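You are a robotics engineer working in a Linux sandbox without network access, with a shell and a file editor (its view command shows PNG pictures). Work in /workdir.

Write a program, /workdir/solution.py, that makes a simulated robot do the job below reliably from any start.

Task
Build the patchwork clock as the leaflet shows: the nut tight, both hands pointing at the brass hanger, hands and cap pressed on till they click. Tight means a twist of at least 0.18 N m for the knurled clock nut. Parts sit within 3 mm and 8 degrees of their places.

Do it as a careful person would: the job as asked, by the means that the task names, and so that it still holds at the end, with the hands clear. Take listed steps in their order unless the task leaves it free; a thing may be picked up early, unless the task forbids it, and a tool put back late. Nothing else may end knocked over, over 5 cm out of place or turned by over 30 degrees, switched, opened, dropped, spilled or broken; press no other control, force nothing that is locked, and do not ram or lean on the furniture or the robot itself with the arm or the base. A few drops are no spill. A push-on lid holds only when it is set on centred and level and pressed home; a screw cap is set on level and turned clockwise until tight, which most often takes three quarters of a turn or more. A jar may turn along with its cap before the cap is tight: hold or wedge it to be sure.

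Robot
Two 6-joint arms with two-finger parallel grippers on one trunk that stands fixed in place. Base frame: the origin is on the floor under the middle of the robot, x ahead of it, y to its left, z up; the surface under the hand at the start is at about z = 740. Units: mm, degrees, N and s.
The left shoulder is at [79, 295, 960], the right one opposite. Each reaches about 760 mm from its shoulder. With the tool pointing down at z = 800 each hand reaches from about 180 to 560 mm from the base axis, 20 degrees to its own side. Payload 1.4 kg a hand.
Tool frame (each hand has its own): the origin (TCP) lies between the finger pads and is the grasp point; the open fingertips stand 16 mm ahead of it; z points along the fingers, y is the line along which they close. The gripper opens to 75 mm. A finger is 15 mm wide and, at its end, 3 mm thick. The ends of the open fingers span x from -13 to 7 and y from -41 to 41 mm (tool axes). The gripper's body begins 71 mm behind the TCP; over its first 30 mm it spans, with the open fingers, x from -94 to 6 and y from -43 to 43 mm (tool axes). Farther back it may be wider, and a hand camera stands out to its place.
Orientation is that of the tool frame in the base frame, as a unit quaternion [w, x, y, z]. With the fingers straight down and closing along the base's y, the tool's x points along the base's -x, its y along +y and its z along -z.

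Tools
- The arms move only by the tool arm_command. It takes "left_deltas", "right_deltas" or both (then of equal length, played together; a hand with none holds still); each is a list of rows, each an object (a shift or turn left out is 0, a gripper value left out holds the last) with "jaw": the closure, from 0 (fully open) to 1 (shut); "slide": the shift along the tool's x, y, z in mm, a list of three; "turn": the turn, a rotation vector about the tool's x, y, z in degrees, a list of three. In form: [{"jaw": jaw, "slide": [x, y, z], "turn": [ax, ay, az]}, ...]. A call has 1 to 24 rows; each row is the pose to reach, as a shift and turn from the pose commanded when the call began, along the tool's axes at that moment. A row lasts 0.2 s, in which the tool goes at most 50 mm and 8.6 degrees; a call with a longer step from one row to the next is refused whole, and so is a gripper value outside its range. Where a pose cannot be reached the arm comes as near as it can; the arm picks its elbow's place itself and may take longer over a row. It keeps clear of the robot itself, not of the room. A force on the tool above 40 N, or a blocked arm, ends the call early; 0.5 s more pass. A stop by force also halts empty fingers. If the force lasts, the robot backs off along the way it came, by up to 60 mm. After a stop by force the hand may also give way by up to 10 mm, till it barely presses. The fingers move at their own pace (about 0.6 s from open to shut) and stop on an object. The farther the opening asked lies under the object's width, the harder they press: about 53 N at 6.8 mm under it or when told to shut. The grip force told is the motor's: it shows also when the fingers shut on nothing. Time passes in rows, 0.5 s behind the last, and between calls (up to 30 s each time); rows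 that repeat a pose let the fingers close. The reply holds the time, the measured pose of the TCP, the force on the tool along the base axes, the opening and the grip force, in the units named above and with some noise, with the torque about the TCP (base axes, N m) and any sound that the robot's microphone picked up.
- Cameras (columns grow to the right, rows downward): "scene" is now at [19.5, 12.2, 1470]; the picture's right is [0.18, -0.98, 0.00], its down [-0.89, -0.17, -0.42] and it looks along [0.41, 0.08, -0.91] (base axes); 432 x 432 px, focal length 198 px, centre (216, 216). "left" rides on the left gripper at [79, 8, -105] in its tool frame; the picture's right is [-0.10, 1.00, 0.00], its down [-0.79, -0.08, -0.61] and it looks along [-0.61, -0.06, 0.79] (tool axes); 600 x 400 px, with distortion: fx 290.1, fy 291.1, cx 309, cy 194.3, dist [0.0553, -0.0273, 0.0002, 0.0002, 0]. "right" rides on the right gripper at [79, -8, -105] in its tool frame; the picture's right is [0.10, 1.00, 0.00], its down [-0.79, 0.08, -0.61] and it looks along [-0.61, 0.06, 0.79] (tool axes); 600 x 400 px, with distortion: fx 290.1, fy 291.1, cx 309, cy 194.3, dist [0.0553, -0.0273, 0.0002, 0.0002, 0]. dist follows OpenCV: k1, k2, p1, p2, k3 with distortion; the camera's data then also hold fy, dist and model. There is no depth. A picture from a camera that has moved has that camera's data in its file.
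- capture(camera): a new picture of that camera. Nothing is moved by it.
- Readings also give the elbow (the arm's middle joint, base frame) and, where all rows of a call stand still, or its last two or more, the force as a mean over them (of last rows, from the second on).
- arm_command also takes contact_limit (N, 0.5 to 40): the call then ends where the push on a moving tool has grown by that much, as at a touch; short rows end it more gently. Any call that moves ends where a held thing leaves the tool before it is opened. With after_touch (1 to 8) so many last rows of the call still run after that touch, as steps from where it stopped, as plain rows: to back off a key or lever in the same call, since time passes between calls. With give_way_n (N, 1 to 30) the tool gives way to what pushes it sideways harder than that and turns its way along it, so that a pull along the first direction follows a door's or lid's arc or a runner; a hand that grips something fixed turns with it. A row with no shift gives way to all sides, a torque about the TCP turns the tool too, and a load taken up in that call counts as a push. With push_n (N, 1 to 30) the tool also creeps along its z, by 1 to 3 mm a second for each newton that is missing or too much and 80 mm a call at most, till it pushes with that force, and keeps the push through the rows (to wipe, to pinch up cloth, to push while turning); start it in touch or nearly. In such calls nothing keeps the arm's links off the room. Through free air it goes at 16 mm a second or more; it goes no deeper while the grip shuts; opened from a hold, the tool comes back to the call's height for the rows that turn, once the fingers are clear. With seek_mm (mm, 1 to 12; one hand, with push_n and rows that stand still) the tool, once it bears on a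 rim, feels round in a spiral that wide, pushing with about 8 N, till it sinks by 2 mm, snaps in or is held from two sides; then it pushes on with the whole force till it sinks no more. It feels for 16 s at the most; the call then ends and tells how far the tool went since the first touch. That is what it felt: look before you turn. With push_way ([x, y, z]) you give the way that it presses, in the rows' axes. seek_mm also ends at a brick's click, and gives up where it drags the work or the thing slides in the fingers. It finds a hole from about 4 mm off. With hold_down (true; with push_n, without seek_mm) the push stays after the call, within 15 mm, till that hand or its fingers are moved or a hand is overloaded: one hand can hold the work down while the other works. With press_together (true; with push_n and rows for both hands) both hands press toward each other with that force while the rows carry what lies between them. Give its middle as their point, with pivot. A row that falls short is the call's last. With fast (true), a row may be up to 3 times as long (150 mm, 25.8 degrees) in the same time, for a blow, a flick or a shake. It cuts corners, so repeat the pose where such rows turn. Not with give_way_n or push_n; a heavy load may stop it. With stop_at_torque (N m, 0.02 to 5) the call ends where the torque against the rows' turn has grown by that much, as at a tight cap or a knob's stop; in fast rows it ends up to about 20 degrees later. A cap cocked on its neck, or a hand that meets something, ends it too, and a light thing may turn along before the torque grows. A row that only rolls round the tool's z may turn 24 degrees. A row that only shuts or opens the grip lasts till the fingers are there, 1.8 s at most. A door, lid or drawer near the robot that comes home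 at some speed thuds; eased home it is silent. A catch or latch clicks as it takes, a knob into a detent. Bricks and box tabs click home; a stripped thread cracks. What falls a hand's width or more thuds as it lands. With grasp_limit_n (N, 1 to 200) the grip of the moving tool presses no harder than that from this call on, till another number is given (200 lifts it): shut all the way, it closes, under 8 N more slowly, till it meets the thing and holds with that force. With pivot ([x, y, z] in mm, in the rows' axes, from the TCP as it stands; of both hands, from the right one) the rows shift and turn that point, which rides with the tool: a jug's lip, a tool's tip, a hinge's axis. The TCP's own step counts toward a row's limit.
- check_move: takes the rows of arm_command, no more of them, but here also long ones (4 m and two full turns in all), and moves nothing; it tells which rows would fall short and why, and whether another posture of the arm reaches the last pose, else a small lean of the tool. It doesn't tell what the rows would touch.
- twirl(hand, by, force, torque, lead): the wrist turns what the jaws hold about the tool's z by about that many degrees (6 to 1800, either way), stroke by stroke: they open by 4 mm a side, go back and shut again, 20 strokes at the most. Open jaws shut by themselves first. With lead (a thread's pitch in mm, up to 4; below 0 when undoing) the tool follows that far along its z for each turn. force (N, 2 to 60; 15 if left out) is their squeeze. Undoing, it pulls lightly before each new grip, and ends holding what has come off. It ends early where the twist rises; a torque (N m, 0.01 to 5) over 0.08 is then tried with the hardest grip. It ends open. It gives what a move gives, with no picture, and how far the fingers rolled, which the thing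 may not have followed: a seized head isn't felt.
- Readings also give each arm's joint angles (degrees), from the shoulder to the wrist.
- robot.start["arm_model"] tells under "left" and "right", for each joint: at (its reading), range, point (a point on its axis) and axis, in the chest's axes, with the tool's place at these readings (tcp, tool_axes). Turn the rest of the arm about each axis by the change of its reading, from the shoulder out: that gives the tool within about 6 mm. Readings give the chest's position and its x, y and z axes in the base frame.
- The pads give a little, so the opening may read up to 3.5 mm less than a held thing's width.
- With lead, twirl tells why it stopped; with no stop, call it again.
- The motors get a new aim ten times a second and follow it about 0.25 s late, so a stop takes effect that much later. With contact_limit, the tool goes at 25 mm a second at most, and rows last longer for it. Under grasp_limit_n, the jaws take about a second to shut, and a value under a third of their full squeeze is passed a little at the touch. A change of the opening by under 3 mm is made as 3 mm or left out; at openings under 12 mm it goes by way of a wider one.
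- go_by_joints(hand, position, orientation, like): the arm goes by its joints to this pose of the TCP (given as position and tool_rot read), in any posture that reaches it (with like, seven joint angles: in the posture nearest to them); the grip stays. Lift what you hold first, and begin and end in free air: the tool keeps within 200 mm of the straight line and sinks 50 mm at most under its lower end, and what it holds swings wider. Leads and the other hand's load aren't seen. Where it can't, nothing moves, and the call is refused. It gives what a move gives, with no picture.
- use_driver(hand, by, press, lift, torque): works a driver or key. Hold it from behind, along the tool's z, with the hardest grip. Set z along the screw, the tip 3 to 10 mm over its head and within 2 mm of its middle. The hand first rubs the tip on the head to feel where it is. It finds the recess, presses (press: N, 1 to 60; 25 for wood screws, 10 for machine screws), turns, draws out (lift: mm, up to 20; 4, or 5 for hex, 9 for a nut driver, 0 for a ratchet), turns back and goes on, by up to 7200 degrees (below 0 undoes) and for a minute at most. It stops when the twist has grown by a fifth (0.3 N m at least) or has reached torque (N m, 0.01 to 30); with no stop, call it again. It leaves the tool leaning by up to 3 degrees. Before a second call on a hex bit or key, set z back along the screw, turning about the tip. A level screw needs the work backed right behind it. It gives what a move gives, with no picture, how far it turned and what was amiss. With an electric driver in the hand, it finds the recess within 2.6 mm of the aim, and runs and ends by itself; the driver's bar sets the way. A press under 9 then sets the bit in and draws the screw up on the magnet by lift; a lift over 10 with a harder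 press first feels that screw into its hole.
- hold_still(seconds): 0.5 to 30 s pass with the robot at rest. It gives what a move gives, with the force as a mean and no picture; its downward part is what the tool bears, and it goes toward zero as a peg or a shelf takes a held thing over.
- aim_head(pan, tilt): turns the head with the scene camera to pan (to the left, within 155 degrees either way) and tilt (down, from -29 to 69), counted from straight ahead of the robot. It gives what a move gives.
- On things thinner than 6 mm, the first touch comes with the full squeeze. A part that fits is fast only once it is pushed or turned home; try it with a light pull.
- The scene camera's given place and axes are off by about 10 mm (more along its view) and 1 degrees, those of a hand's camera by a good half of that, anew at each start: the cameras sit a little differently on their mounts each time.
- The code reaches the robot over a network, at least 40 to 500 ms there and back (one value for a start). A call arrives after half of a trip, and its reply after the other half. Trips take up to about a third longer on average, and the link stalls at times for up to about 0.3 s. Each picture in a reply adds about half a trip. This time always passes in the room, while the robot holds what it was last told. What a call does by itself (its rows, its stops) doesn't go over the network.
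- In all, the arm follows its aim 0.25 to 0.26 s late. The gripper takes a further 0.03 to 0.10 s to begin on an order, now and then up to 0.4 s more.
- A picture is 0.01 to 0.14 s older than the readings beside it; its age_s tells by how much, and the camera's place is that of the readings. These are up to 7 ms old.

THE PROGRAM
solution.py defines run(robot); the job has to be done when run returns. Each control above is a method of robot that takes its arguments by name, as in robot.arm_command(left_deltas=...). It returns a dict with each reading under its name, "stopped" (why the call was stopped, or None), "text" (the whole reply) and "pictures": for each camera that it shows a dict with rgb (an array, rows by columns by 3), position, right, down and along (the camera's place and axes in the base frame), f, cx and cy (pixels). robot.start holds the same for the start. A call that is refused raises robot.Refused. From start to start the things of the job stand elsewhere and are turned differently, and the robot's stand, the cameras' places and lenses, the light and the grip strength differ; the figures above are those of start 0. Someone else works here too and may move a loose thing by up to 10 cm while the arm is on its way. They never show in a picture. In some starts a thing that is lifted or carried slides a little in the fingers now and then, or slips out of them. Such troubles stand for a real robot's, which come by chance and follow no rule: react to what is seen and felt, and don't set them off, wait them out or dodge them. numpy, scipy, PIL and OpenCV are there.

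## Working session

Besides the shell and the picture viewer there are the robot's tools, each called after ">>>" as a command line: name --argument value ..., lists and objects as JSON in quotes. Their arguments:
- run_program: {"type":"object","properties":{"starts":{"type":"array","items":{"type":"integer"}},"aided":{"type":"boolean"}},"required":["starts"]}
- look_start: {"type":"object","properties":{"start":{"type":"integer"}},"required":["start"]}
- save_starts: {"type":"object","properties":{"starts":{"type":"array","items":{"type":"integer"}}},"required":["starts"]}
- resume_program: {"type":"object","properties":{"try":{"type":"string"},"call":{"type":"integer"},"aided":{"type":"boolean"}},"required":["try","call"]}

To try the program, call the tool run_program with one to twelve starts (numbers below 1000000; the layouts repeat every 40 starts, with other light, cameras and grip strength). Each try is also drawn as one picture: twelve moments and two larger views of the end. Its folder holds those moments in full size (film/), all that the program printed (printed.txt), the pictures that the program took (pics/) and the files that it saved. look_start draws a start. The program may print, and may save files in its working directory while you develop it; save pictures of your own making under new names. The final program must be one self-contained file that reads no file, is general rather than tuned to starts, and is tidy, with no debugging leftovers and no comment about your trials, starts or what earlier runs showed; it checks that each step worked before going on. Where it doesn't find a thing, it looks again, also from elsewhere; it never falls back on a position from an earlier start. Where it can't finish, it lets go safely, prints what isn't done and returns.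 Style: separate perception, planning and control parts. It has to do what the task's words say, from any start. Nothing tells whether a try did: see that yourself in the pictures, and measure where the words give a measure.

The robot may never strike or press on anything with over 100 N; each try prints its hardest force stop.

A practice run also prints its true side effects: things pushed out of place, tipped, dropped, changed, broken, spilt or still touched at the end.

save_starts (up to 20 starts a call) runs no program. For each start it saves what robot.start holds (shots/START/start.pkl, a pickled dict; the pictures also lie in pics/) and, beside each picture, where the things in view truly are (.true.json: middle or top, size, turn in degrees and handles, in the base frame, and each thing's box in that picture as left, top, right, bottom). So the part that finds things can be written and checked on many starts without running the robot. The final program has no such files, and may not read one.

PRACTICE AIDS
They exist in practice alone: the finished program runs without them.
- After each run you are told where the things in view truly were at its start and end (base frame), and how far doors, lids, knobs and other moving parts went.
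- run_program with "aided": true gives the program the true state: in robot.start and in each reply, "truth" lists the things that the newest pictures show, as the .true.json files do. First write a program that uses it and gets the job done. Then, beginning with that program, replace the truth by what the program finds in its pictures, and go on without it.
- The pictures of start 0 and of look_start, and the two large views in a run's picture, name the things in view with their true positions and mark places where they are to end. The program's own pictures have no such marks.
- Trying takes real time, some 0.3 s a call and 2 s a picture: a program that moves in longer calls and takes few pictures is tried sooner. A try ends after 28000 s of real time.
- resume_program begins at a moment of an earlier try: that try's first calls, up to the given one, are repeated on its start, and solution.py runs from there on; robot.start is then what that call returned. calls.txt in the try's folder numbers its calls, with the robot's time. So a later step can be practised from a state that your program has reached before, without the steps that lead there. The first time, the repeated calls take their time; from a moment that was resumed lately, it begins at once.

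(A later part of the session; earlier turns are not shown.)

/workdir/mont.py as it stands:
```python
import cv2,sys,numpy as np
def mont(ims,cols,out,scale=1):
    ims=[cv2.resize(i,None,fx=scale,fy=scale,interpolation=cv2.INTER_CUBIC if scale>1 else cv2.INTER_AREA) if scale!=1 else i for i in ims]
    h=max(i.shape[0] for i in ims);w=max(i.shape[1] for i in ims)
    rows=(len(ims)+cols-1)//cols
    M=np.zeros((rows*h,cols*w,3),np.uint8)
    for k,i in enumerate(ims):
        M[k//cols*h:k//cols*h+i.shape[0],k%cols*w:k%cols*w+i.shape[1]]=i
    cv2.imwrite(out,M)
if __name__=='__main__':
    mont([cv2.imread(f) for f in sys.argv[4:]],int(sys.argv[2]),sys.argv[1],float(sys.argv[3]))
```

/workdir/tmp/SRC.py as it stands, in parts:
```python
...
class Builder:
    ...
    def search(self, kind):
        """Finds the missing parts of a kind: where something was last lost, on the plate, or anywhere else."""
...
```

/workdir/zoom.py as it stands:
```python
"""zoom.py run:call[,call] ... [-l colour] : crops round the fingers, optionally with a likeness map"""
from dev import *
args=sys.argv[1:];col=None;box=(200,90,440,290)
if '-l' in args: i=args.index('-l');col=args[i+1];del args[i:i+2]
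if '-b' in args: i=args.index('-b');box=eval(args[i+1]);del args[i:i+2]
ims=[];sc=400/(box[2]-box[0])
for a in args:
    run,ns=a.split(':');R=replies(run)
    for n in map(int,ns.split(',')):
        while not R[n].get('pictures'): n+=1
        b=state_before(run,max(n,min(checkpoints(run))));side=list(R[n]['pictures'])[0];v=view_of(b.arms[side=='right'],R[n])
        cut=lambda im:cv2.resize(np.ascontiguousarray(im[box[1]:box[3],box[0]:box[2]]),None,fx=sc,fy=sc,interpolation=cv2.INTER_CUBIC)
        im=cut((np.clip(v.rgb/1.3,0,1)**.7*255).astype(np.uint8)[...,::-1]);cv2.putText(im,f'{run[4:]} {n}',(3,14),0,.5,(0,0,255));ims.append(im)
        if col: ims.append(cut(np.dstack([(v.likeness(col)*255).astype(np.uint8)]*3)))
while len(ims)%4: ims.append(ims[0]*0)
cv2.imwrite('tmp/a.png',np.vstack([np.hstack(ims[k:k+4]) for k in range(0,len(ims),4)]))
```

```bash
cd /workdir && cat runs/041_start15/printed.txt | cut -c1-300; cat dev.py harness.py; tail -3 runs/041_start15/calls.txt | cut -c1-300; ls runs/041_start15/film
```

```text
the yellow petal does not go onto its rib; trying again
the blue petal does not go onto its rib; trying again
the minute hand has moved; trying again
something is in the way of the right hand; trying again
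the clock is built {'minu': -2.0}
calls 1499 clock 3159.6 cpu 148
import glob,pickle,json,sys
_src=''.join(open(f).read() for f in sorted(glob.glob('/workdir/src/*.py')))
exec(compile(_src,'SRC','exec'))
open('/workdir/tmp/SRC.py','w').write(_src)
from mont import mont
np.set_printoptions(precision=2,suppress=True,linewidth=200)
def rundir(run): return sorted(glob.glob(f'/workdir/runs/{run}*'),key=len)[0]
def load(run): return pickle.load(open(glob.glob(f'/workdir/runs/{run}*/log.pkl')[0],'rb'))
def draw(view,items,scale=3):
    im=cv2.resize(np.ascontiguousarray(view.raw[...,::-1]),None,fx=scale,fy=scale,interpolation=cv2.INTER_CUBIC)
    for solids,pose,col in items:
        for s in solids:
            u=(view.project(pose(s))+.5)*scale-.5
            cv2.polylines(im,[cv2.convexHull(np.round(np.clip(u,-9000,9000)*8).astype(np.int32))],True,col,1,cv2.LINE_AA,3)
    return im
def crop(im,view,p,w,h,scale=3):
    u=(view.project(p)*scale).astype(int);x=int(np.clip(u[0]-w//2,0,im.shape[1]-w));y=int(np.clip(u[1]-h//2,0,im.shape[0]-h));return im[y:y+h,x:x+w]
exec(open('/workdir/harness.py').read())
def replies(run):
    f=open(rundir(run)+'/replies.pkl','rb');out={}
    while True:
        try: n,name,kw,r=pickle.load(f)
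        except EOFError: return out
        r['name'],r['kw']=name,kw
        if name=='capture': r={**{k:v for k,v in out[n-1].items() if k.startswith(('left','right'))},**r}
        out[n]=r
def state(run,n): return load_state(open(f'{rundir(run)}/state_{n}.pkl','rb').read())
def view_of(arm,r):
    arm.note(r);p=dict(r['pictures'][arm.side]);p['rgb']=cv2.imdecode(p['rgb'],1)
    return View(p,arm.reading,arm.tool,arm.mount,arm.opening,arm.white)
import os,re as _re
def checkpoints(run): return sorted(int(_re.search(r'\d+',f)[0]) for f in os.listdir(rundir(run)) if f.startswith('state'))
def state_before(run,n): return state(run,max(c for c in checkpoints(run) if c<=n))


# ======================================================================== DEV HARNESS
import pickle, io, base64, time, functools, traceback, re, os, zlib
np.set_printoptions(precision=2, suppress=True, linewidth=220)
LOGF = None
def log(*a):
    global LOGF
    if LOGF is None: LOGF = open('log.txt', 'w')
    print(f'[{SPY.n} {SPY.clock:.0f}s]', *a, file=LOGF); LOGF.flush()
class Spy:
    def __init__(s, robot, n=0):
        s.truth = []; s.limit = globals().get('LIMIT', 1300)
        s.robot, s.start, s.Refused, s.n, s.pics, s.clock = robot, robot.start, robot.Refused, n, 0, 0
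        s.f = open('replies.pkl', 'wb'); s.keep(('start', {}, robot.start)); s.last = robot.start
    def keep(s, item):
        name, kw, r = item
        r = dict(r); r['pictures'] = {c: {**p, 'rgb': cv2.imencode('.png', p['rgb'], [cv2.IMWRITE_PNG_COMPRESSION, 1])[1]} for c, p in r.get('pictures', {}).items()}
        pickle.dump((s.n, name, kw, r), s.f); s.f.flush()
    def __getattr__(s, name):
        f = getattr(s.robot, name)
        def call(**kw):
            if s.n > s.limit: raise RuntimeError('call limit')
            try: r = f(**kw)
            except s.Refused as e:
                log('REFUSED', name, e); raise
            s.n += 1; s.clock = r.get('clock', s.clock); s.keep((name, kw, r)); s.last = r
            if r.get('truth'): s.truth = r['truth']
            extra = [l for l in r['text'].splitlines() if not re.match(r'^(clock|left_|right_|chest|head pan|stops so far|pictures?\b|\w+ joints allow)', l.strip()) and l.strip()]
            if name != 'capture' and (extra or r['stopped']): log('  TEXT', name, r['stopped'], ' | '.join(extra)[:400])
            return r
        return call
def _shared():
    d = {}
    for i, k in enumerate(KINDS):
        d['K%d' % i] = k
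        for j, g in enumerate(GRIPS[k]): d['G%d_%d' % (i, j)] = g
        for j, g in enumerate(PINCHES[k]): d['P%d_%d' % (i, j)] = g
    for i, s in enumerate(PETAL_SEATS): d['S%d' % i] = s
    for k, s in globals().get('SEATS', {}).items():
        for j, t in enumerate(s):
            if not k.is_petal: d['T%s%d' % (k.name, j)] = t
    return d
def dump_state(b):
    ids = {id(v): k for k, v in _shared().items() if k[0] not in 'GP'}; ids[id(SPY)] = 'robot'
    for k, v in globals().items():
        if isinstance(v, type) and v.__module__ == Pose.__module__: ids[id(v)] = 'C' + k
    class P(pickle.Pickler):
        def persistent_id(s, o): return ids.get(id(o))
    f = io.BytesIO(); P(f, 2).dump(b); return f.getvalue()
def load_state(data, robot=None):
    d = _shared(); d['robot'] = robot
    class U(pickle.Unpickler):
        def persistent_load(s, k): return globals()[k[1:]] if k[0] == 'C' else d.get(k, GRIPS[PETALS[0]][0])
    b = U(io.BytesIO(data)).load()
    for k, v in vars(Scene()).items(): vars(b.scene).setdefault(k, v)
    vars(b).setdefault('in_doubt', False)
    if b.scene.spread.shape[1] == 2: b.scene.spread = np.c_[b.scene.spread[2:], np.full(len(b.scene.spread[2:]), 740.)]
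    for a in b.arms: vars(a.kin).setdefault('foot', Pose())
    return b
def checkpoint(b, tag=''):
    open('state_%d.pkl' % SPY.n, 'wb').write(dump_state(b)); log('CHECKPOINT', SPY.n, tag)
def wrap_(owner, name, before=None, after=None):
    g = globals(); f = g.get(name) if owner is None else getattr(g.get(owner), name, None)
    if f is None: return
    @functools.wraps(f)
    def w(*a, **k):
        c = before(*a, **k) if before else None
        try: r = f(*a, **k)
        except Trouble as e:
            if not getattr(e, 'told', 0): e.told = 1; log('TROUBLE in', name, e)
            raise
        if after: after(r, c, *a, **k)
        return r
    if owner is None: g[name] = w
    else: setattr(g[owner], name, w)
def pz(p): return f'{p.p} rv{to_rotvec(p.R)}'
def fz(f): return f'ag {f.agreement:.2f} n {f.points} vis {f.visible:.2f}'
def install():
    for line in HOOKS: line()
HOOKS = []
1497 3155.5 s capture
1498 3156.5 s go_by_joints
1499 3159.6 s arm_command
00_0s.png
01_58s.png
02_160s.png
03_289s.png
04_451s.png
05_855s.png
06_1058s.png
07_1446s.png
08_1779s.png
09_2190s.png
10_2995s.png
11_3160s.png
```

```bash
cd /workdir && cat > final.py <<'EOF'
"""final.py RUN [k]: the k-th last hand picture of each start, cropped on the clock"""
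import sys,glob,re,cv2,numpy as np
k=int(sys.argv[2]) if len(sys.argv)>2 else 1
ims=[]
for d in sorted(glob.glob(f'/workdir/runs/{sys.argv[1]}_*'),key=lambda d:int(d.split('start')[1])):
    fs=sorted(glob.glob(d+'/pics/*.png'),key=lambda f:int(re.search(r'/(\d+)_\w+\.png',f)[1]))
    im=cv2.imread(fs[-k]);hsv=cv2.cvtColor(im,cv2.COLOR_BGR2HSV)
    m=((hsv[...,1]>90)&(hsv[...,2]>60)).astype(np.uint8);m=cv2.morphologyEx(m,cv2.MORPH_CLOSE,np.ones((21,21)));m=cv2.morphologyEx(m,cv2.MORPH_OPEN,np.ones((25,25)))
    n,l,st,c=cv2.connectedComponentsWithStats(m);i=1+st[1:,4].argmax();x,y,w,h=st[i,:4];r=int(max(w,h)*0.68)
    M=np.float32([[200/r,0,200-(x+w/2)*200/r],[0,200/r,200-(y+h/2)*200/r]])
    im=cv2.warpAffine(im,M,(400,400),flags=cv2.INTER_CUBIC);cv2.putText(im,d.split('_')[-1],(3,16),0,.6,(0,0,255),2);ims.append(im)
while len(ims)%4: ims.append(ims[0]*0)
cv2.imwrite('/workdir/tmp/a.png',np.vstack([np.hstack(ims[k:k+4]) for k in range(0,len(ims),4)]))
EOF
python final.py 041 2; for s in 1 3 5 9 10 12 13 14 15 17 18 19; do echo -n "$s snaps: "; grep -c "snap" runs/041_start$s/log.txt; grep "SNUG True" runs/041_start$s/log.txt; done
```

```text
1 snaps: 3
[841 1879s] SNUG True 0.31
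3 snaps: 3
[943 2041s] SNUG True 0.33
5 snaps: 3
[859 2066s] SNUG True 0.35
9 snaps: 3
[940 2011s] SNUG True 0.31
10 snaps: 3
[926 2012s] SNUG True 0.31
12 snaps: 3
[826 1876s] SNUG True 0.32
13 snaps: 3
[887 1827s] SNUG True 0.43
14 snaps: 3
[981 2025s] SNUG True 0.33
15 snaps: 3
[1218 2563s] SNUG True 0.34
17 snaps: 3
[956 2033s] SNUG True 0.31
18 snaps: 3
[887 1803s] SNUG True 0.32
19 snaps: 3
[828 1836s] SNUG True 0.37
```

View /workdir/tmp/a.png

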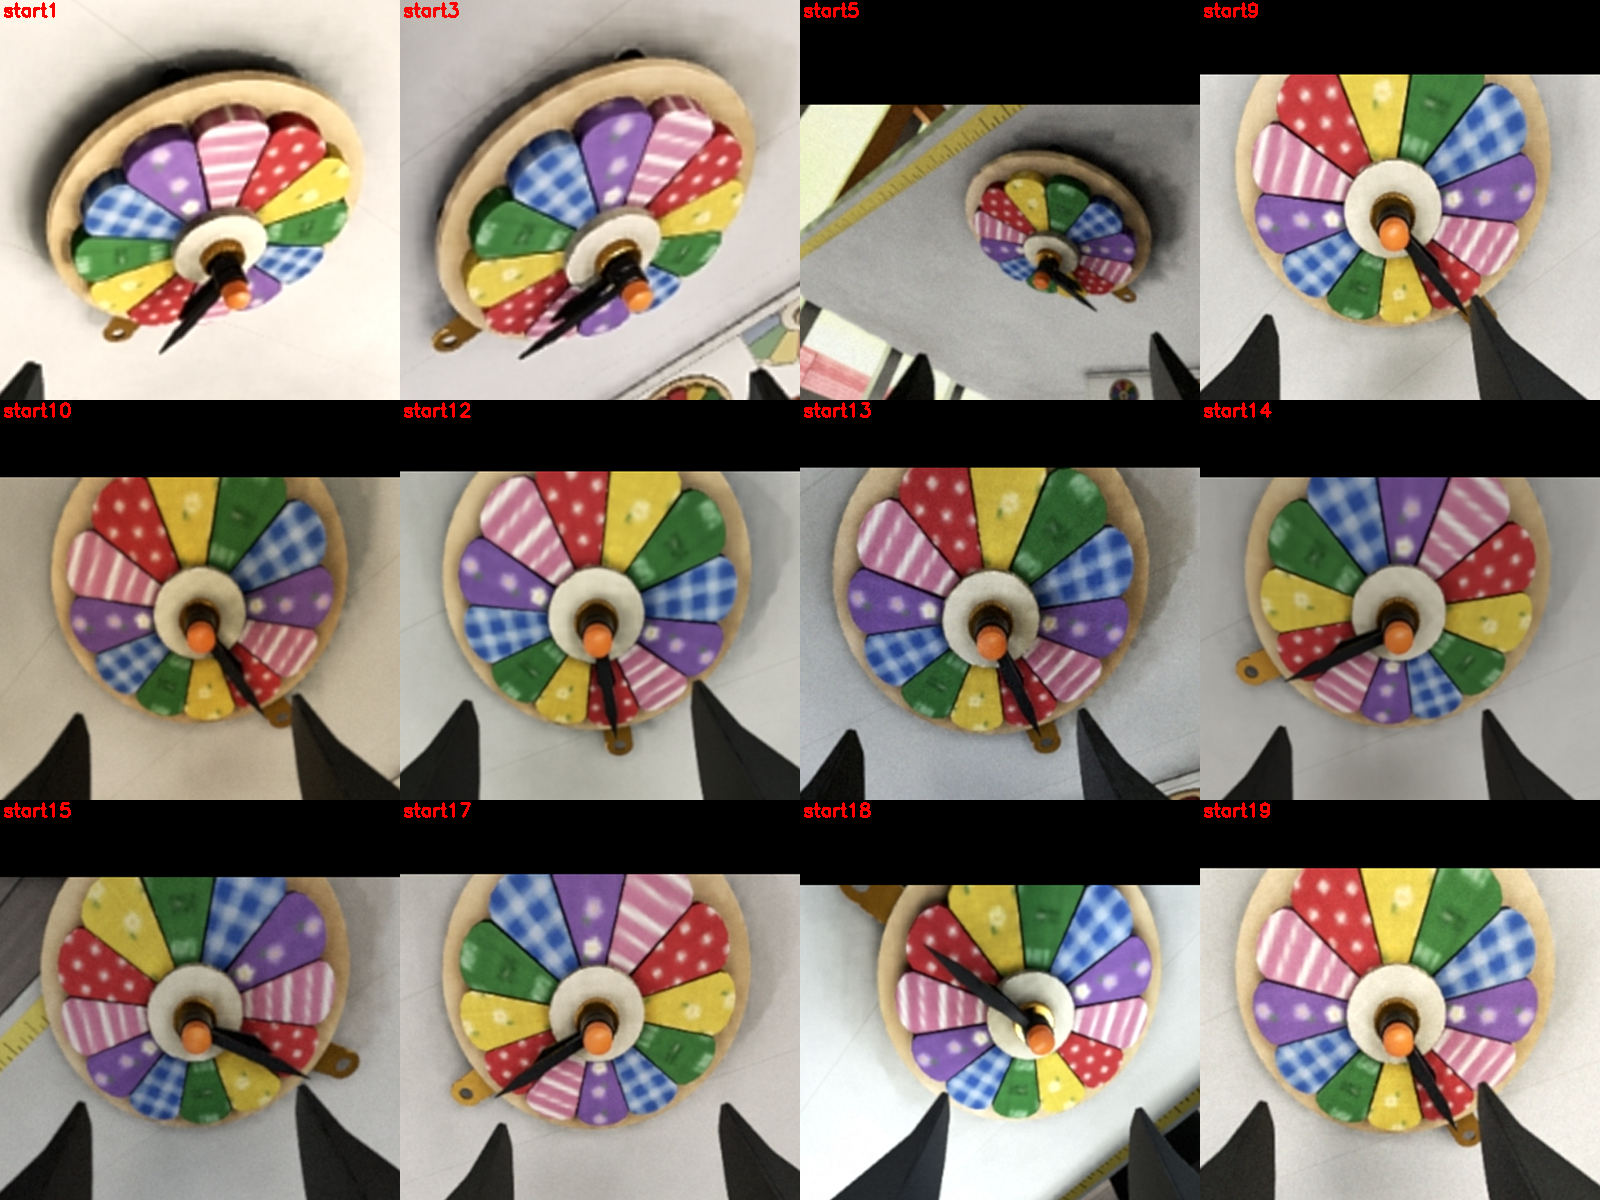

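```bash
cd /workdir && W=150 ./lg 041_start14 "PLAN|TROUBLE|on seat|FEEL|FELT|TEXT|SEATED|corrected|sink" 402 530 | cut -c1-170
```

```text
[402 841s] PLAN (blue petal, left, lean, 20, exact, True, cramp 0, from, [349.4 , -41.07, 740. ], to, [376.58, 159.61, 763.5 ], seat, q, [-53., 50., -
[423 885s] on seat [-0.18 -1.09 26.99] rv[0.31 1.02 0.29] TRUE [-0.6 -1.3 27. ] 0 tilt 1
[425 890s] sink left 4.68 [ 3.08 -1.78 6.07] rv[-0.17 -0.27 0.02]
[425 890s] FEEL blue petal mouth z 5.4 depth 5.4
[427 893s] on seat [ 2.73 -1.37 6.04] rv[ 0.81 -0.04 0.86] TRUE [ 2.5 -2.1 6. ] -1 tilt 2
[427 893s] corrected 0.00
[430 898s] on seat [-5.2 1.34 6.12] rv[1.57 1.88 1.17] TRUE [-5.7 0.5 6. ] -1 tilt 1
[433 904s] on seat [-0.5 1.38 3.42] rv[1.3 0.78 0.75] TRUE [-0.7 0.7 4. ] -1 tilt 2
[436 909s] on seat [-0.52 1.17 3.18] rv[1.36 0.69 0.82] TRUE [-0.7 0.7 3. ] -1 tilt 2
[439 915s] on seat [-0.52 1.14 3.22] rv[1.57 0.55 0.83] TRUE [-0.7 0.7 3. ] -1 tilt 1
[442 920s] on seat [-0.54 1.11 3.3 ] rv[1.6 0.6 1. ] TRUE [-0.7 0.7 4. ] -1 tilt 1
[442 920s] FELT False [ 1.17 0.54 -2.13] TRUE [-0.7 0.7 4. ] -1 tilt 1
[445 924s] on seat [-0.35 0.91 15.47] rv[1.5 0.64 0.94] TRUE [-0.6 -0.3 16. ] -1 tilt 1
[447 928s] sink left 3.57 [ 3.01 -2.29 4.95] rv[-0.16 -0.62 0.16]
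[447 928s] FEEL blue petal mouth z 5.4 depth 5.4
[449 931s] on seat [ 1.68 -3.18 6.11] rv[-0.03 -0.47 0.54] TRUE [ 1.6 -4.1 6. ] -1 tilt 3
[449 931s] corrected 0.00
[452 937s] on seat [-3.29 1.73 5.57] rv[0.59 0.94 0.08] TRUE [-3.7 1.6 6. ] -2 tilt 2
[455 942s] on seat [-0.18 1.47 4.05] rv[0.48 0.12 0.15] TRUE [-0.7 0.7 4. ] -2 tilt 3
[458 948s] on seat [-0.45 1.4 3.99] rv[0.73 0.03 0.4 ] TRUE [-0.7 0.7 4. ] -2 tilt 2
[461 953s] on seat [-0.47 1.45 4.03] rv[ 1.19 -0.23 0.73] TRUE [-0.7 0.7 4. ] -1 tilt 2
[464 958s] on seat [-0.24 1.46 4.02] rv[ 1.44 -0.54 1.6 ] TRUE [-0.6 -0.3 4. ] -1 tilt 2
[464 958s] FELT False [ 1.56 0.25 -1.35] TRUE [-0.6 -0.3 4. ] -1 tilt 2
[467 962s] on seat [ 0.3 0.89 16.54] rv[ 1.36 -0.75 1.24] TRUE [ 0.4 -0.2 17. ] -1 tilt 3
[469 967s] sink left 3.22 [ 1.67 -1.63 4.6 ] rv[-0.25 -0.55 0.11]
[469 967s] FEEL blue petal mouth z 5.4 depth 5.4
[471 970s] on seat [ 0.47 -2.84 6.05] rv[-0.06 -0.39 0.52] TRUE [ 0.6 -4.2 6. ] -2 tilt 3
[471 970s] corrected 0.00
[474 975s] on seat [-2.06 1.7 5.4 ] rv[ 0.6 0.69 -0.78] TRUE [-2.7 0.6 6. ] -3 tilt 3
[477 981s] on seat [1.11 0.39 5.39] rv[ 0.34 -0.06 -0.81] TRUE [ 1.4 -0.1 6. ] -3 tilt 3
[480 986s] on seat [-3.18 0.65 5.5 ] rv[ 0.56 0.63 -0.88] TRUE [-3.6 -0.4 6. ] -3 tilt 3
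[483 992s] on seat [-1.96 0.43 5.46] rv[ 0.45 0.49 -0.77] TRUE [-2.6 -0.4 6. ] -3 tilt 3
[486 997s] on seat [-1.16 0.34 5.45] rv[ 0.45 0.28 -0.8 ] TRUE [-1.6 -0.3 6. ] -3 tilt 3
[486 997s] FELT False [0.28 1.16 0.03] TRUE [-1.6 -0.3 6. ] -3 tilt 3
[489 1001s] on seat [-2.12 0.37 17.97] rv[ 0.42 0.36 -0.78] TRUE [-2.6 -0.4 18. ] -3 tilt 3
[491 1005s] sink left 3.01 [ 0.39 -0.54 4.38] rv[-0.16 -0.42 0.03]
[491 1005s] FEEL blue petal mouth z 5.4 depth 5.4
[493 1008s] on seat [-0.61 -0.92 5.85] rv[-0.1 -0.32 0.1 ] TRUE [-0.6 -1.3 6. ] -2 tilt 4
[493 1008s] corrected 0.00
[496 1014s] on seat [0.43 1.25 4.34] rv[ 0.07 -0.35 -0.05] TRUE [0.3 0.8 5. ] -2 tilt 4
[499 1019s] on seat [0.37 1.19 4.34] rv[ 0.22 -0.39 0.04] TRUE [0.3 0.8 5. ] -2 tilt 3
[502 1025s] on seat [0.35 1.21 4.33] rv[ 0.32 -0.47 0.1 ] TRUE [ 0.4 -0.2 5. ] -2 tilt 3
[505 1030s] on seat [0.26 1.23 4.28] rv[ 0.6 -0.55 0.11] TRUE [ 0.4 -0.2 5. ] -2 tilt 3
[508 1036s] on seat [0.21 1.21 4.31] rv[ 0.59 -0.61 0.26] TRUE [ 0.4 -0.2 5. ] -2 tilt 3
[508 1036s] FELT False [ 1.23 -0.21 -1.05] TRUE [ 0.4 -0.2 5. ] -2 tilt 3
[510 1040s] TROUBLE in fit_petal the blue petal does not go onto its rib
[516 1056s] sink left 3.50 [156.41 36.04 -22.13] rv[-1.23 0.18 62.42]
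[529 1082s] SEATED red petal True 3 
[529 1082s] SEATED red petal True 3 
[529 1082s] SEATED yellow petal True 3 
[529 1082s] SEATED yellow petal True 3 
[529 1082s] SEATED green petal True 3 
[529 1082s] SEATED green petal True 3 
[529 1082s] SEATED blue petal True 3 
```

```bash
cd /workdir && W=150 ./lg 041_start9 "PLAN|TROUBLE|on seat|FEEL|FELT|TEXT|SEATED|corrected|sink" 479 655 | cut -c1-170
```

```text
[479 1008s] SEATED purple petal True 1 
[479 1008s] PLAN (pink petal, right, lean, 35, exact, True, cramp 0, from, [ 491.94, -430.82, 740. ], to, [345.42, -15.9 , 763.5 ], seat, q, [-12., 38
[499 1053s] on seat [ 3.4 5.45 22.74] rv[ 0.52 0.52 -0.55] TRUE [ 3.8 4.9 23. ] 1 tilt 2
[501 1058s] sink left 9.17 [ 2.99 3.14 10.6 ] rv[ 0.29 0.51 -0.26]
[501 1058s] FEEL pink petal mouth z 5.4 depth 5.4
[503 1061s] on seat [ 1.3 -7.53 6.73] rv[-4.38 1.65 0.87] TRUE [ 2.7 3.2 11. ] 1 tilt 2
[503 1061s] corrected 0.00
[506 1066s] on seat [-0.37 -1.8 7.39] rv[-5.26 1.58 -0.77] TRUE [ 1.5 8.7 12. ] -0 tilt 2
[509 1072s] on seat [-0.35 -1.65 7.34] rv[-5.23 1.66 -0.83] TRUE [ 1.5 8.7 12. ] -0 tilt 2
[512 1078s] on seat [-0.43 -0.61 7.37] rv[-5.35 1.47 -0.79] TRUE [ 1.1 10.1 12. ] -0 tilt 2
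[515 1084s] on seat [-0.29 0.21 7.41] rv[-5.36 1.62 -0.61] TRUE [ 1.7 10.9 12. ] 1 tilt 2
[518 1089s] on seat [ 0.02 -0.27 7.4 ] rv[-5.52 1.49 -0.11] TRUE [ 2. 9.5 12. ] 1 tilt 2
[518 1089s] FELT False [-0.16 0.24 1.91] TRUE [ 2. 9.5 12. ] 1 tilt 2
[521 1094s] on seat [-0.84 -0.13 21.31] rv[-3.43 1.59 -3.11] TRUE [ 1.1 10.1 26. ] 1 tilt 2
[523 1098s] sink left 4.64 [3.96 0.44 6.02] rv[-0.01 -0.22 -0.33]
[523 1098s] FEEL pink petal mouth z 5.4 depth 5.4
[525 1101s] on seat [ 2.27 -0.14 7.13] rv[-3.11 -0.07 4.63] TRUE [ 3.4 9.8 12. ] 4 tilt 5
[525 1101s] corrected 0.00
[528 1107s] on seat [-13.26 1.63 6.91] rv[-3.92 3.25 2.74] TRUE [-11.4 10.8 12. ] 3 tilt 6
[531 1113s] on seat [-7.35 0.21 6.37] rv[-3.43 1.99 4.27] TRUE [-6.1 9.8 12. ] 4 tilt 6
[534 1118s] on seat [-7.07 -0.1 6.47] rv[-3.59 1.68 4.14] TRUE [-5.2 9.3 12. ] 4 tilt 5
[537 1124s] on seat [-6.85 -0.35 6.51] rv[-3.46 1.6 4.29] TRUE [-5.8 8.5 12. ] 4 tilt 5
[540 1130s] on seat [-5.8 -0.78 6.37] rv[-3.03 1.56 4.4 ] TRUE [-4.4 8.8 12. ] 4 tilt 5
[540 1130s] FELT False [4.78 3.34 0.86] TRUE [-4.4 8.8 12. ] 4 tilt 5
[543 1134s] on seat [-4.91 -0.71 17.16] rv[0.25 1.19 0.72] TRUE [-3.8 9.6 22. ] 5 tilt 6
[545 1139s] sink left 4.49 [1.33 0.33 5.87] rv[ 0.27 -0.2 0.16]
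[545 1139s] FEEL pink petal mouth z 5.4 depth 5.4
[547 1142s] on seat [-0.28 -0.17 7.07] rv[-3.74 -0.01 5.47] TRUE [ 0.6 9.2 12. ] 4 tilt 6
[547 1142s] corrected 0.00
[550 1148s] on seat [-0.1 -0.8 6.85] rv[-5.12 -0.08 6.39] TRUE [ 1.5 8.7 12. ] 5 tilt 6
[553 1155s] on seat [-1.03 0.06 7.01] rv[-4.57 -0.02 6.56] TRUE [ 0.6 9.2 12. ] 5 tilt 6
[556 1160s] on seat [-0.61 -1.01 6.54] rv[-4.57 0.01 7.32] TRUE [ 0.1 8.4 12. ] 5 tilt 6
[559 1166s] on seat [-1.16 -0.11 6.84] rv[-4.56 0.15 7.1 ] TRUE [-0.2 9.7 12. ] 5 tilt 6
[562 1172s] on seat [-0.71 -1.33 6.34] rv[-4.37 0.12 8.04] TRUE [ 0.1 8.4 12. ] 6 tilt 6
[562 1172s] FELT False [0.24 1.08 0.91] TRUE [ 0.1 8.4 12. ] 6 tilt 6
[565 1176s] on seat [ 0.62 -1.15 17.89] rv[0.29 0.33 1.97] TRUE [ 1.5 8.7 23. ] 6 tilt 6
[567 1180s] sink left 4.20 [ 1.72 -0.6 5.58] rv[ 0.1 -0.23 0.33]
[567 1180s] FEEL pink petal mouth z 5.4 depth 5.4
[569 1184s] on seat [ 0.52 -1.42 6.76] rv[-4.71 -0.3 6.48] TRUE [ 0.9 7.8 12. ] 4 tilt 6
[569 1184s] corrected 0.00
[572 1190s] on seat [-1.17 0.83 6.91] rv[-5.16 -0.04 6.4 ] TRUE [-0.2 9.7 12. ] 4 tilt 6
[575 1196s] on seat [-0.5 -0.77 6.6 ] rv[-4.96 -0.13 7.14] TRUE [ 0.1 8.4 12. ] 5 tilt 6
[578 1202s] on seat [-0.66 -0.33 6.81] rv[-4.83 -0.3 6.9 ] TRUE [ 0.1 8.4 12. ] 5 tilt 6
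[581 1208s] on seat [-0.15 -1.34 6.52] rv[-4.84 -0.35 7.46] TRUE [ 0.9 7.8 12. ] 5 tilt 6
[584 1214s] on seat [-0.85 -0.49 6.67] rv[-4.78 -0.22 7.55] TRUE [ 0.1 8.4 12. ] 5 tilt 6
[584 1214s] FELT False [0.76 0.45 1.27] TRUE [ 0.1 8.4 12. ] 5 tilt 6
[586 1218s] TROUBLE in fit_petal the pink petal does not go onto its rib
[594 1240s] sink left 2.13 [393.45 80.11 -28.82] rv[ 0.3 1.64 128.47]
[609 1277s] SEATED red petal True 3 
[609 1277s] SEATED red petal True 3 
[609 1277s] SEATED yellow petal True 3 
[609 1277s] SEATED yellow petal True 3 
[609 1277s] SEATED green petal True 3 
[609 1277s] SEATED green petal True 3 
[609 1277s] SEATED blue petal True 3 
[609 1277s] SEATED blue petal True 3 
[609 1277s] SEATED purple petal True 3 
[609 1277s] SEATED purple petal True 3 
[618 1302s] PLAN (pink petal, right, lean, 20, exact, True, cramp 0, from, [ 485.7 , -424.33, 740. ], to, [342.53, -14. , 763.5 ], seat, q, [-15., 43.
[636 1343s] on seat [ 3. -0.24 21.36] rv[ 3.28 1.24 -0.94] TRUE [ 3.2 -1.8 21. ] -0 tilt 4
[638 1348s] sink left 10.52 [ 5.07 -4.13 11.94] rv[-0.57 0.46 0.28]
[638 1348s] FEEL pink petal mouth z 5.4 depth 5.4
[640 1351s] on seat [ 4.82 -5.43 12.53] rv[-1.21 0.35 0.74] TRUE [ 5. -6.5 12. ] 2 tilt 0
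[640 1351s] FELT False [-6.87 2.25 7.1 ] TRUE [ 5. -6.5 12. ] 2 tilt 0
[643 1355s] on seat [ 6.83 -5.14 24.14] rv[-1.03 -0.23 0.8 ] TRUE [ 6.9 -5.3 24. ] 2 tilt 1
[645 1360s] sink left 3.47 [9.27 1.79 4.83] rv[ 0.07 -0.49 0.34]
[645 1360s] FEEL pink petal mouth z 5.4 depth 5.4
[647 1363s] on seat [8.04 1.14 6.76] rv[-0.28 -0.46 1.52] TRUE [9.2 0.3 6. ] 1 tilt 1
[647 1363s] corrected 0.00
[650 1369s] on seat [-1.61 0.48 1.5 ] rv[-0.32 1.06 1.91] TRUE [-0.8 -0.5 1. ] 1 tilt 2
[650 1369s] FELT True [ 1.7 0.29 -3.97] TRUE [-0.8 -0.5 1. ] 1 tilt 2
[655 1376s] SEATED pink petal True 1 
[655 1376s] PLAN (pink petal, left, lean, 25, exact, False, cramp 4, from, [280.63, 263.99, 740. ], to, [410.03, 240.16, 740. ], RELAY, q, [ -5., 12.,
```

```bash
cd /workdir && W=200 ./lg 041_start9 "." 495 526 | cut -c1-190; python zoom.py 041_start9:499,503,521,525,543,547,636,640 -b 0,0,600,400
```

```text
[495 1040s] FIT_PETAL
[495 1040s] CHECKPOINT 495 fit_petal
[498 1053s] travel miss right [ 1.22 -2.12 -1.34 -0.25 -0.08 -0.29]
[499 1053s] fit plate ag 0.61 n 227 vis 0.27
[499 1053s] plate [-4.06 1.4 -1.63 -0.37 0.64 0.01]
[499 1053s] fit pink petal ag 0.75 n 71 vis 0.83 [ 0.19 -0.49 -0.14] [ 0.23 -0.15 -0.25]
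[499 1053s] hold [-0.04 2.45 -1.52] rv[1.44 0.04 1.19] ag 0.75 w 58.1
[499 1053s] on seat [ 3.4 5.45 22.74] rv[ 0.52 0.52 -0.55] TRUE [ 3.8 4.9 23. ] 1 tilt 2
[500 1056s] line miss [ 3.45 -0.6 3. 0.04 -0.64 -0.18] F [ 0.47 -1.16 4.39]
[501 1058s] sink left 9.17 [ 2.99 3.14 10.6 ] rv[ 0.29 0.51 -0.26]
[501 1058s] FEEL pink petal mouth z 5.4 depth 5.4
[502 1061s] wiggle moved [ 0.62 -0.75 -0.37] F [-2.7 -1.8 7.4]
[503 1061s] fit plate ag 0.62 n 213 vis 0.24
[503 1061s] fit plate ag 0.61 n 211 vis 0.24
[503 1061s] plate [ 0.3 -1.27 -1.22 -0.19 -0.09 -0.14]
[503 1061s] fit pink petal ag 0.56 n 33 vis 0.52 [ 0.3 -0.82 0. ] [ 1.32 0.37 -0.71]
[503 1061s] fit pink petal ag 0.69 n 42 vis 0.56 [-1.13 -6.42 -7.62] [-6.64 1.19 1.86]
[503 1061s] fit pink petal ag 0.75 n 45 vis 0.56 [-1.16 -3.7 -3.21] [-4.7 1.12 1.03]
[503 1061s] fit pink petal ag 0.61 n 37 vis 0.56 [-1. -9.88 -4.21] [-3.96 0.86 1.78]
[503 1061s] fit pink petal ag 0.73 n 44 vis 0.56 [-1.1 -7.99 -0.6 ] [-5.5 1.11 1.63]
[503 1061s] fit pink petal ag 0.64 n 41 vis 0.59 [ -0.96 -13.69 -1.26] [-3.41 1.58 -0.87]
[503 1061s] fit pink petal ag 0.40 n 24 vis 0.56 [ -0.58 -12.32 -0.44] [-5.48 -5.13 -4.07]
[503 1061s] hold [ 1.14 12.76 4.17] rv[ 6.13 -1.14 0.18] ag 0.75 w 58.1
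[503 1061s] on seat [ 1.3 -7.53 6.73] rv[-4.38 1.65 0.87] TRUE [ 2.7 3.2 11. ] 1 tilt 2
[503 1061s] corrected 0.00
[503 1061s] STROKE from [-4.87 5.83 1.23] to [ 1.34 -1.49] handy [-0.69 0.72]
[504 1063s] drag pull 1.2 moved [-1.4 -0.01 -0.01 0.31 0.3 -0.19]
[505 1066s] wiggle moved [-1.32 1.76 -0.18] F [-0.4 0.7 7.8]
[506 1066s] fit plate ag 0.66 n 239 vis 0.28
[506 1066s] fit plate ag 0.66 n 240 vis 0.27
[506 1066s] plate [-0.41 -0.42 -0.38 0.09 0.06 0.45]
[506 1066s] fit pink petal ag 0.71 n 40 vis 0.51 [-0.15 0.1 -0.01] [-0.65 0.06 -0.24]
[506 1066s] hold [ 1.23 12.62 4.33] rv[ 6.79 -1.19 0.42] ag 0.71 w 58.1
[506 1066s] on seat [-0.37 -1.8 7.39] rv[-5.26 1.58 -0.77] TRUE [ 1.5 8.7 12. ] -0 tilt 2
[506 1066s] STROKE from [-0.6 1.79 1.89] to [ 0.62 -1.9 ] handy [-0.68 0.74]
[507 1069s] drag pull 1.8 moved [-0.24 -0.14 0.11 0.11 -0.12 -0.02]
[508 1072s] wiggle moved [-0.12 1.12 -0.27] F [-1. -0.2 7. ]
[509 1072s] fit plate ag 0.65 n 238 vis 0.28
[509 1072s] fit plate ag 0.64 n 234 vis 0.28
[509 1072s] plate [ 0.68 -0.68 0.13 0.02 0.01 -0.05]
[509 1072s] fit pink petal ag 0.71 n 40 vis 0.51 [-0.22 0.12 -0.02] [-0.65 0.06 -0.32]
[509 1072s] hold [ 1.29 12.6 4.33] rv[ 6.78 -1.18 0.49] ag 0.71 w 58.1
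[509 1072s] on seat [-0.35 -1.65 7.34] rv[-5.23 1.66 -0.83] TRUE [ 1.5 8.7 12. ] -0 tilt 2
[509 1072s] STROKE from [-0.55 1.66 1.83] to [ 0.62 -1.9 ] handy [-0.68 0.74]
[510 1075s] drag pull 2.3 moved [-0.35 -0.03 -0.05 0.42 -0.13 -0.09]
[511 1078s] wiggle moved [-0.16 1.66 -0.29] F [-2.8 -1.1 7.4]
[512 1078s] fit plate ag 0.65 n 241 vis 0.28
[512 1078s] fit plate ag 0.65 n 240 vis 0.28
[512 1078s] plate [-0.04 -0.28 -0.21 -0. 0.07 0.02]
[512 1078s] fit pink petal ag 0.69 n 38 vis 0.50 [-0.22 0.08 -0.01] [-0.71 0.04 -0.07]
[512 1078s] hold [ 1.34 12.64 4.34] rv[ 6.84 -1.18 0.25] ag 0.69 w 58.1
[512 1078s] on seat [-0.43 -0.61 7.37] rv[-5.35 1.47 -0.79] TRUE [ 1.1 10.1 12. ] -0 tilt 2
[512 1078s] STROKE from [0.04 0.79 1.88] to [ 0.35 -1.97] handy [-0.67 0.74]
[513 1081s] drag pull 2.6 moved [-0.27 -0.04 -0.04 0.61 -0.12 -0.31]
[514 1084s] wiggle moved [ 0.96 1.87 -0.13] F [-2.9 0. 6.8]
[515 1084s] fit plate ag 0.66 n 244 vis 0.29
[515 1084s] fit plate ag 0.66 n 243 vis 0.29
[515 1084s] plate [ 0.29 -0.13 0.1 0.02 -0. -0.01]
[515 1084s] fit pink petal ag 0.64 n 35 vis 0.51 [-0.16 0.06 -0. ] [-0.68 0.12 -0.07]
[515 1084s] hold [ 1.27 12.65 4.33] rv[ 6.82 -1.26 0.25] ag 0.64 w 58.1
[515 1084s] on seat [-0.29 0.21 7.41] rv[-5.36 1.62 -0.61] TRUE [ 1.7 10.9 12. ] 1 tilt 2
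[515 1084s] STROKE from [0.33 0. 1.9 ] to [-1.96 0.42] handy [-0.67 0.74]
[516 1086s] drag pull 2.6 moved [ 0.45 -0.05 -0.03 0.48 0.43 0.04]
[517 1089s] wiggle moved [ 2.13 -0.01 -0.86] F [-2.8 -2.2 6.5]
[518 1089s] fit plate ag 0.63 n 230 vis 0.28
[518 1089s] fit plate ag 0.66 n 243 vis 0.28
[518 1089s] plate [-1.9 2.15 0.01 0.04 0.06 0.17]
[518 1089s] fit pink petal ag 0.70 n 39 vis 0.51 [-0.22 0.14 -0.01] [-0.79 0.05 0.22]
[518 1089s] hold [ 1.4 12.55 4.36] rv[ 6.92 -1.21 -0.05] ag 0.70 w 58.1
[518 1089s] on seat [ 0.02 -0.27 7.4 ] rv[-5.52 1.49 -0.11] TRUE [ 2. 9.5 12. ] 1 tilt 2
[518 1089s] FELT False [-0.16 0.24 1.91] TRUE [ 2. 9.5 12. ] 1 tilt 2
[521 1094s] fit plate ag 0.66 n 246 vis 0.29
[521 1094s] plate [ 1.2 0.63 2.23 -0. -0.18 -0.24]
[521 1094s] fit pink petal ag 0.74 n 73 vis 0.91 [-0.24 0.04 -0. ] [ 1.46 0.2 -2.97]
[521 1094s] hold [ 0.7 12.88 3.85] rv[ 4.7 -1.18 3.16] ag 0.74 w 58.1
[521 1094s] on seat [-0.84 -0.13 21.31] rv[-3.43 1.59 -3.11] TRUE [ 1.1 10.1 26. ] 1 tilt 2
[522 1096s] line miss [-1.16 -1.18 -1.36 -0.16 0.26 -0.26] F [-5.68 -4.13 0.73]
[523 1098s] sink left 4.64 [3.96 0.44 6.02] rv[-0.01 -0.22 -0.33]
[523 1098s] FEEL pink petal mouth z 5.4 depth 5.4
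[524 1101s] wiggle moved [ 1.36 -0.69 -0.6 ] F [-2.2 -0.1 7.2]
[525 1101s] fit plate ag 0.54 n 204 vis 0.28
[525 1101s] fit plate ag 0.60 n 228 vis 0.28
[525 1101s] fit plate ag 0.60 n 229 vis 0.28
[525 1101s] plate [ 0.69 -2.47 -1.96 -0.23 0.13 -0.25]
[525 1101s] fit pink petal ag 0.68 n 38 vis 0.51 [-0.34 0.37 -0.02] [-1.51 0.14 1.76]
[525 1101s] hold [ 1.85 12.23 4.53] rv[ 7.62 -1.38 -1.59] ag 0.68 w 58.1
[525 1101s] on seat [ 2.27 -0.14 7.13] rv[-3.11 -0.07 4.63] TRUE [ 3.4 9.8 12. ] 4 tilt 5
[525 1101s] corrected 0.00
[525 1101s] STROKE from [-1.88 -1.26 1.72] to [1.92 0.55] handy [-0.68 0.73]
[526 1104s] drag pull 2.6 moved [-0.27 -0.06 -0.06 -3.46 -0.4 -0.14]
```

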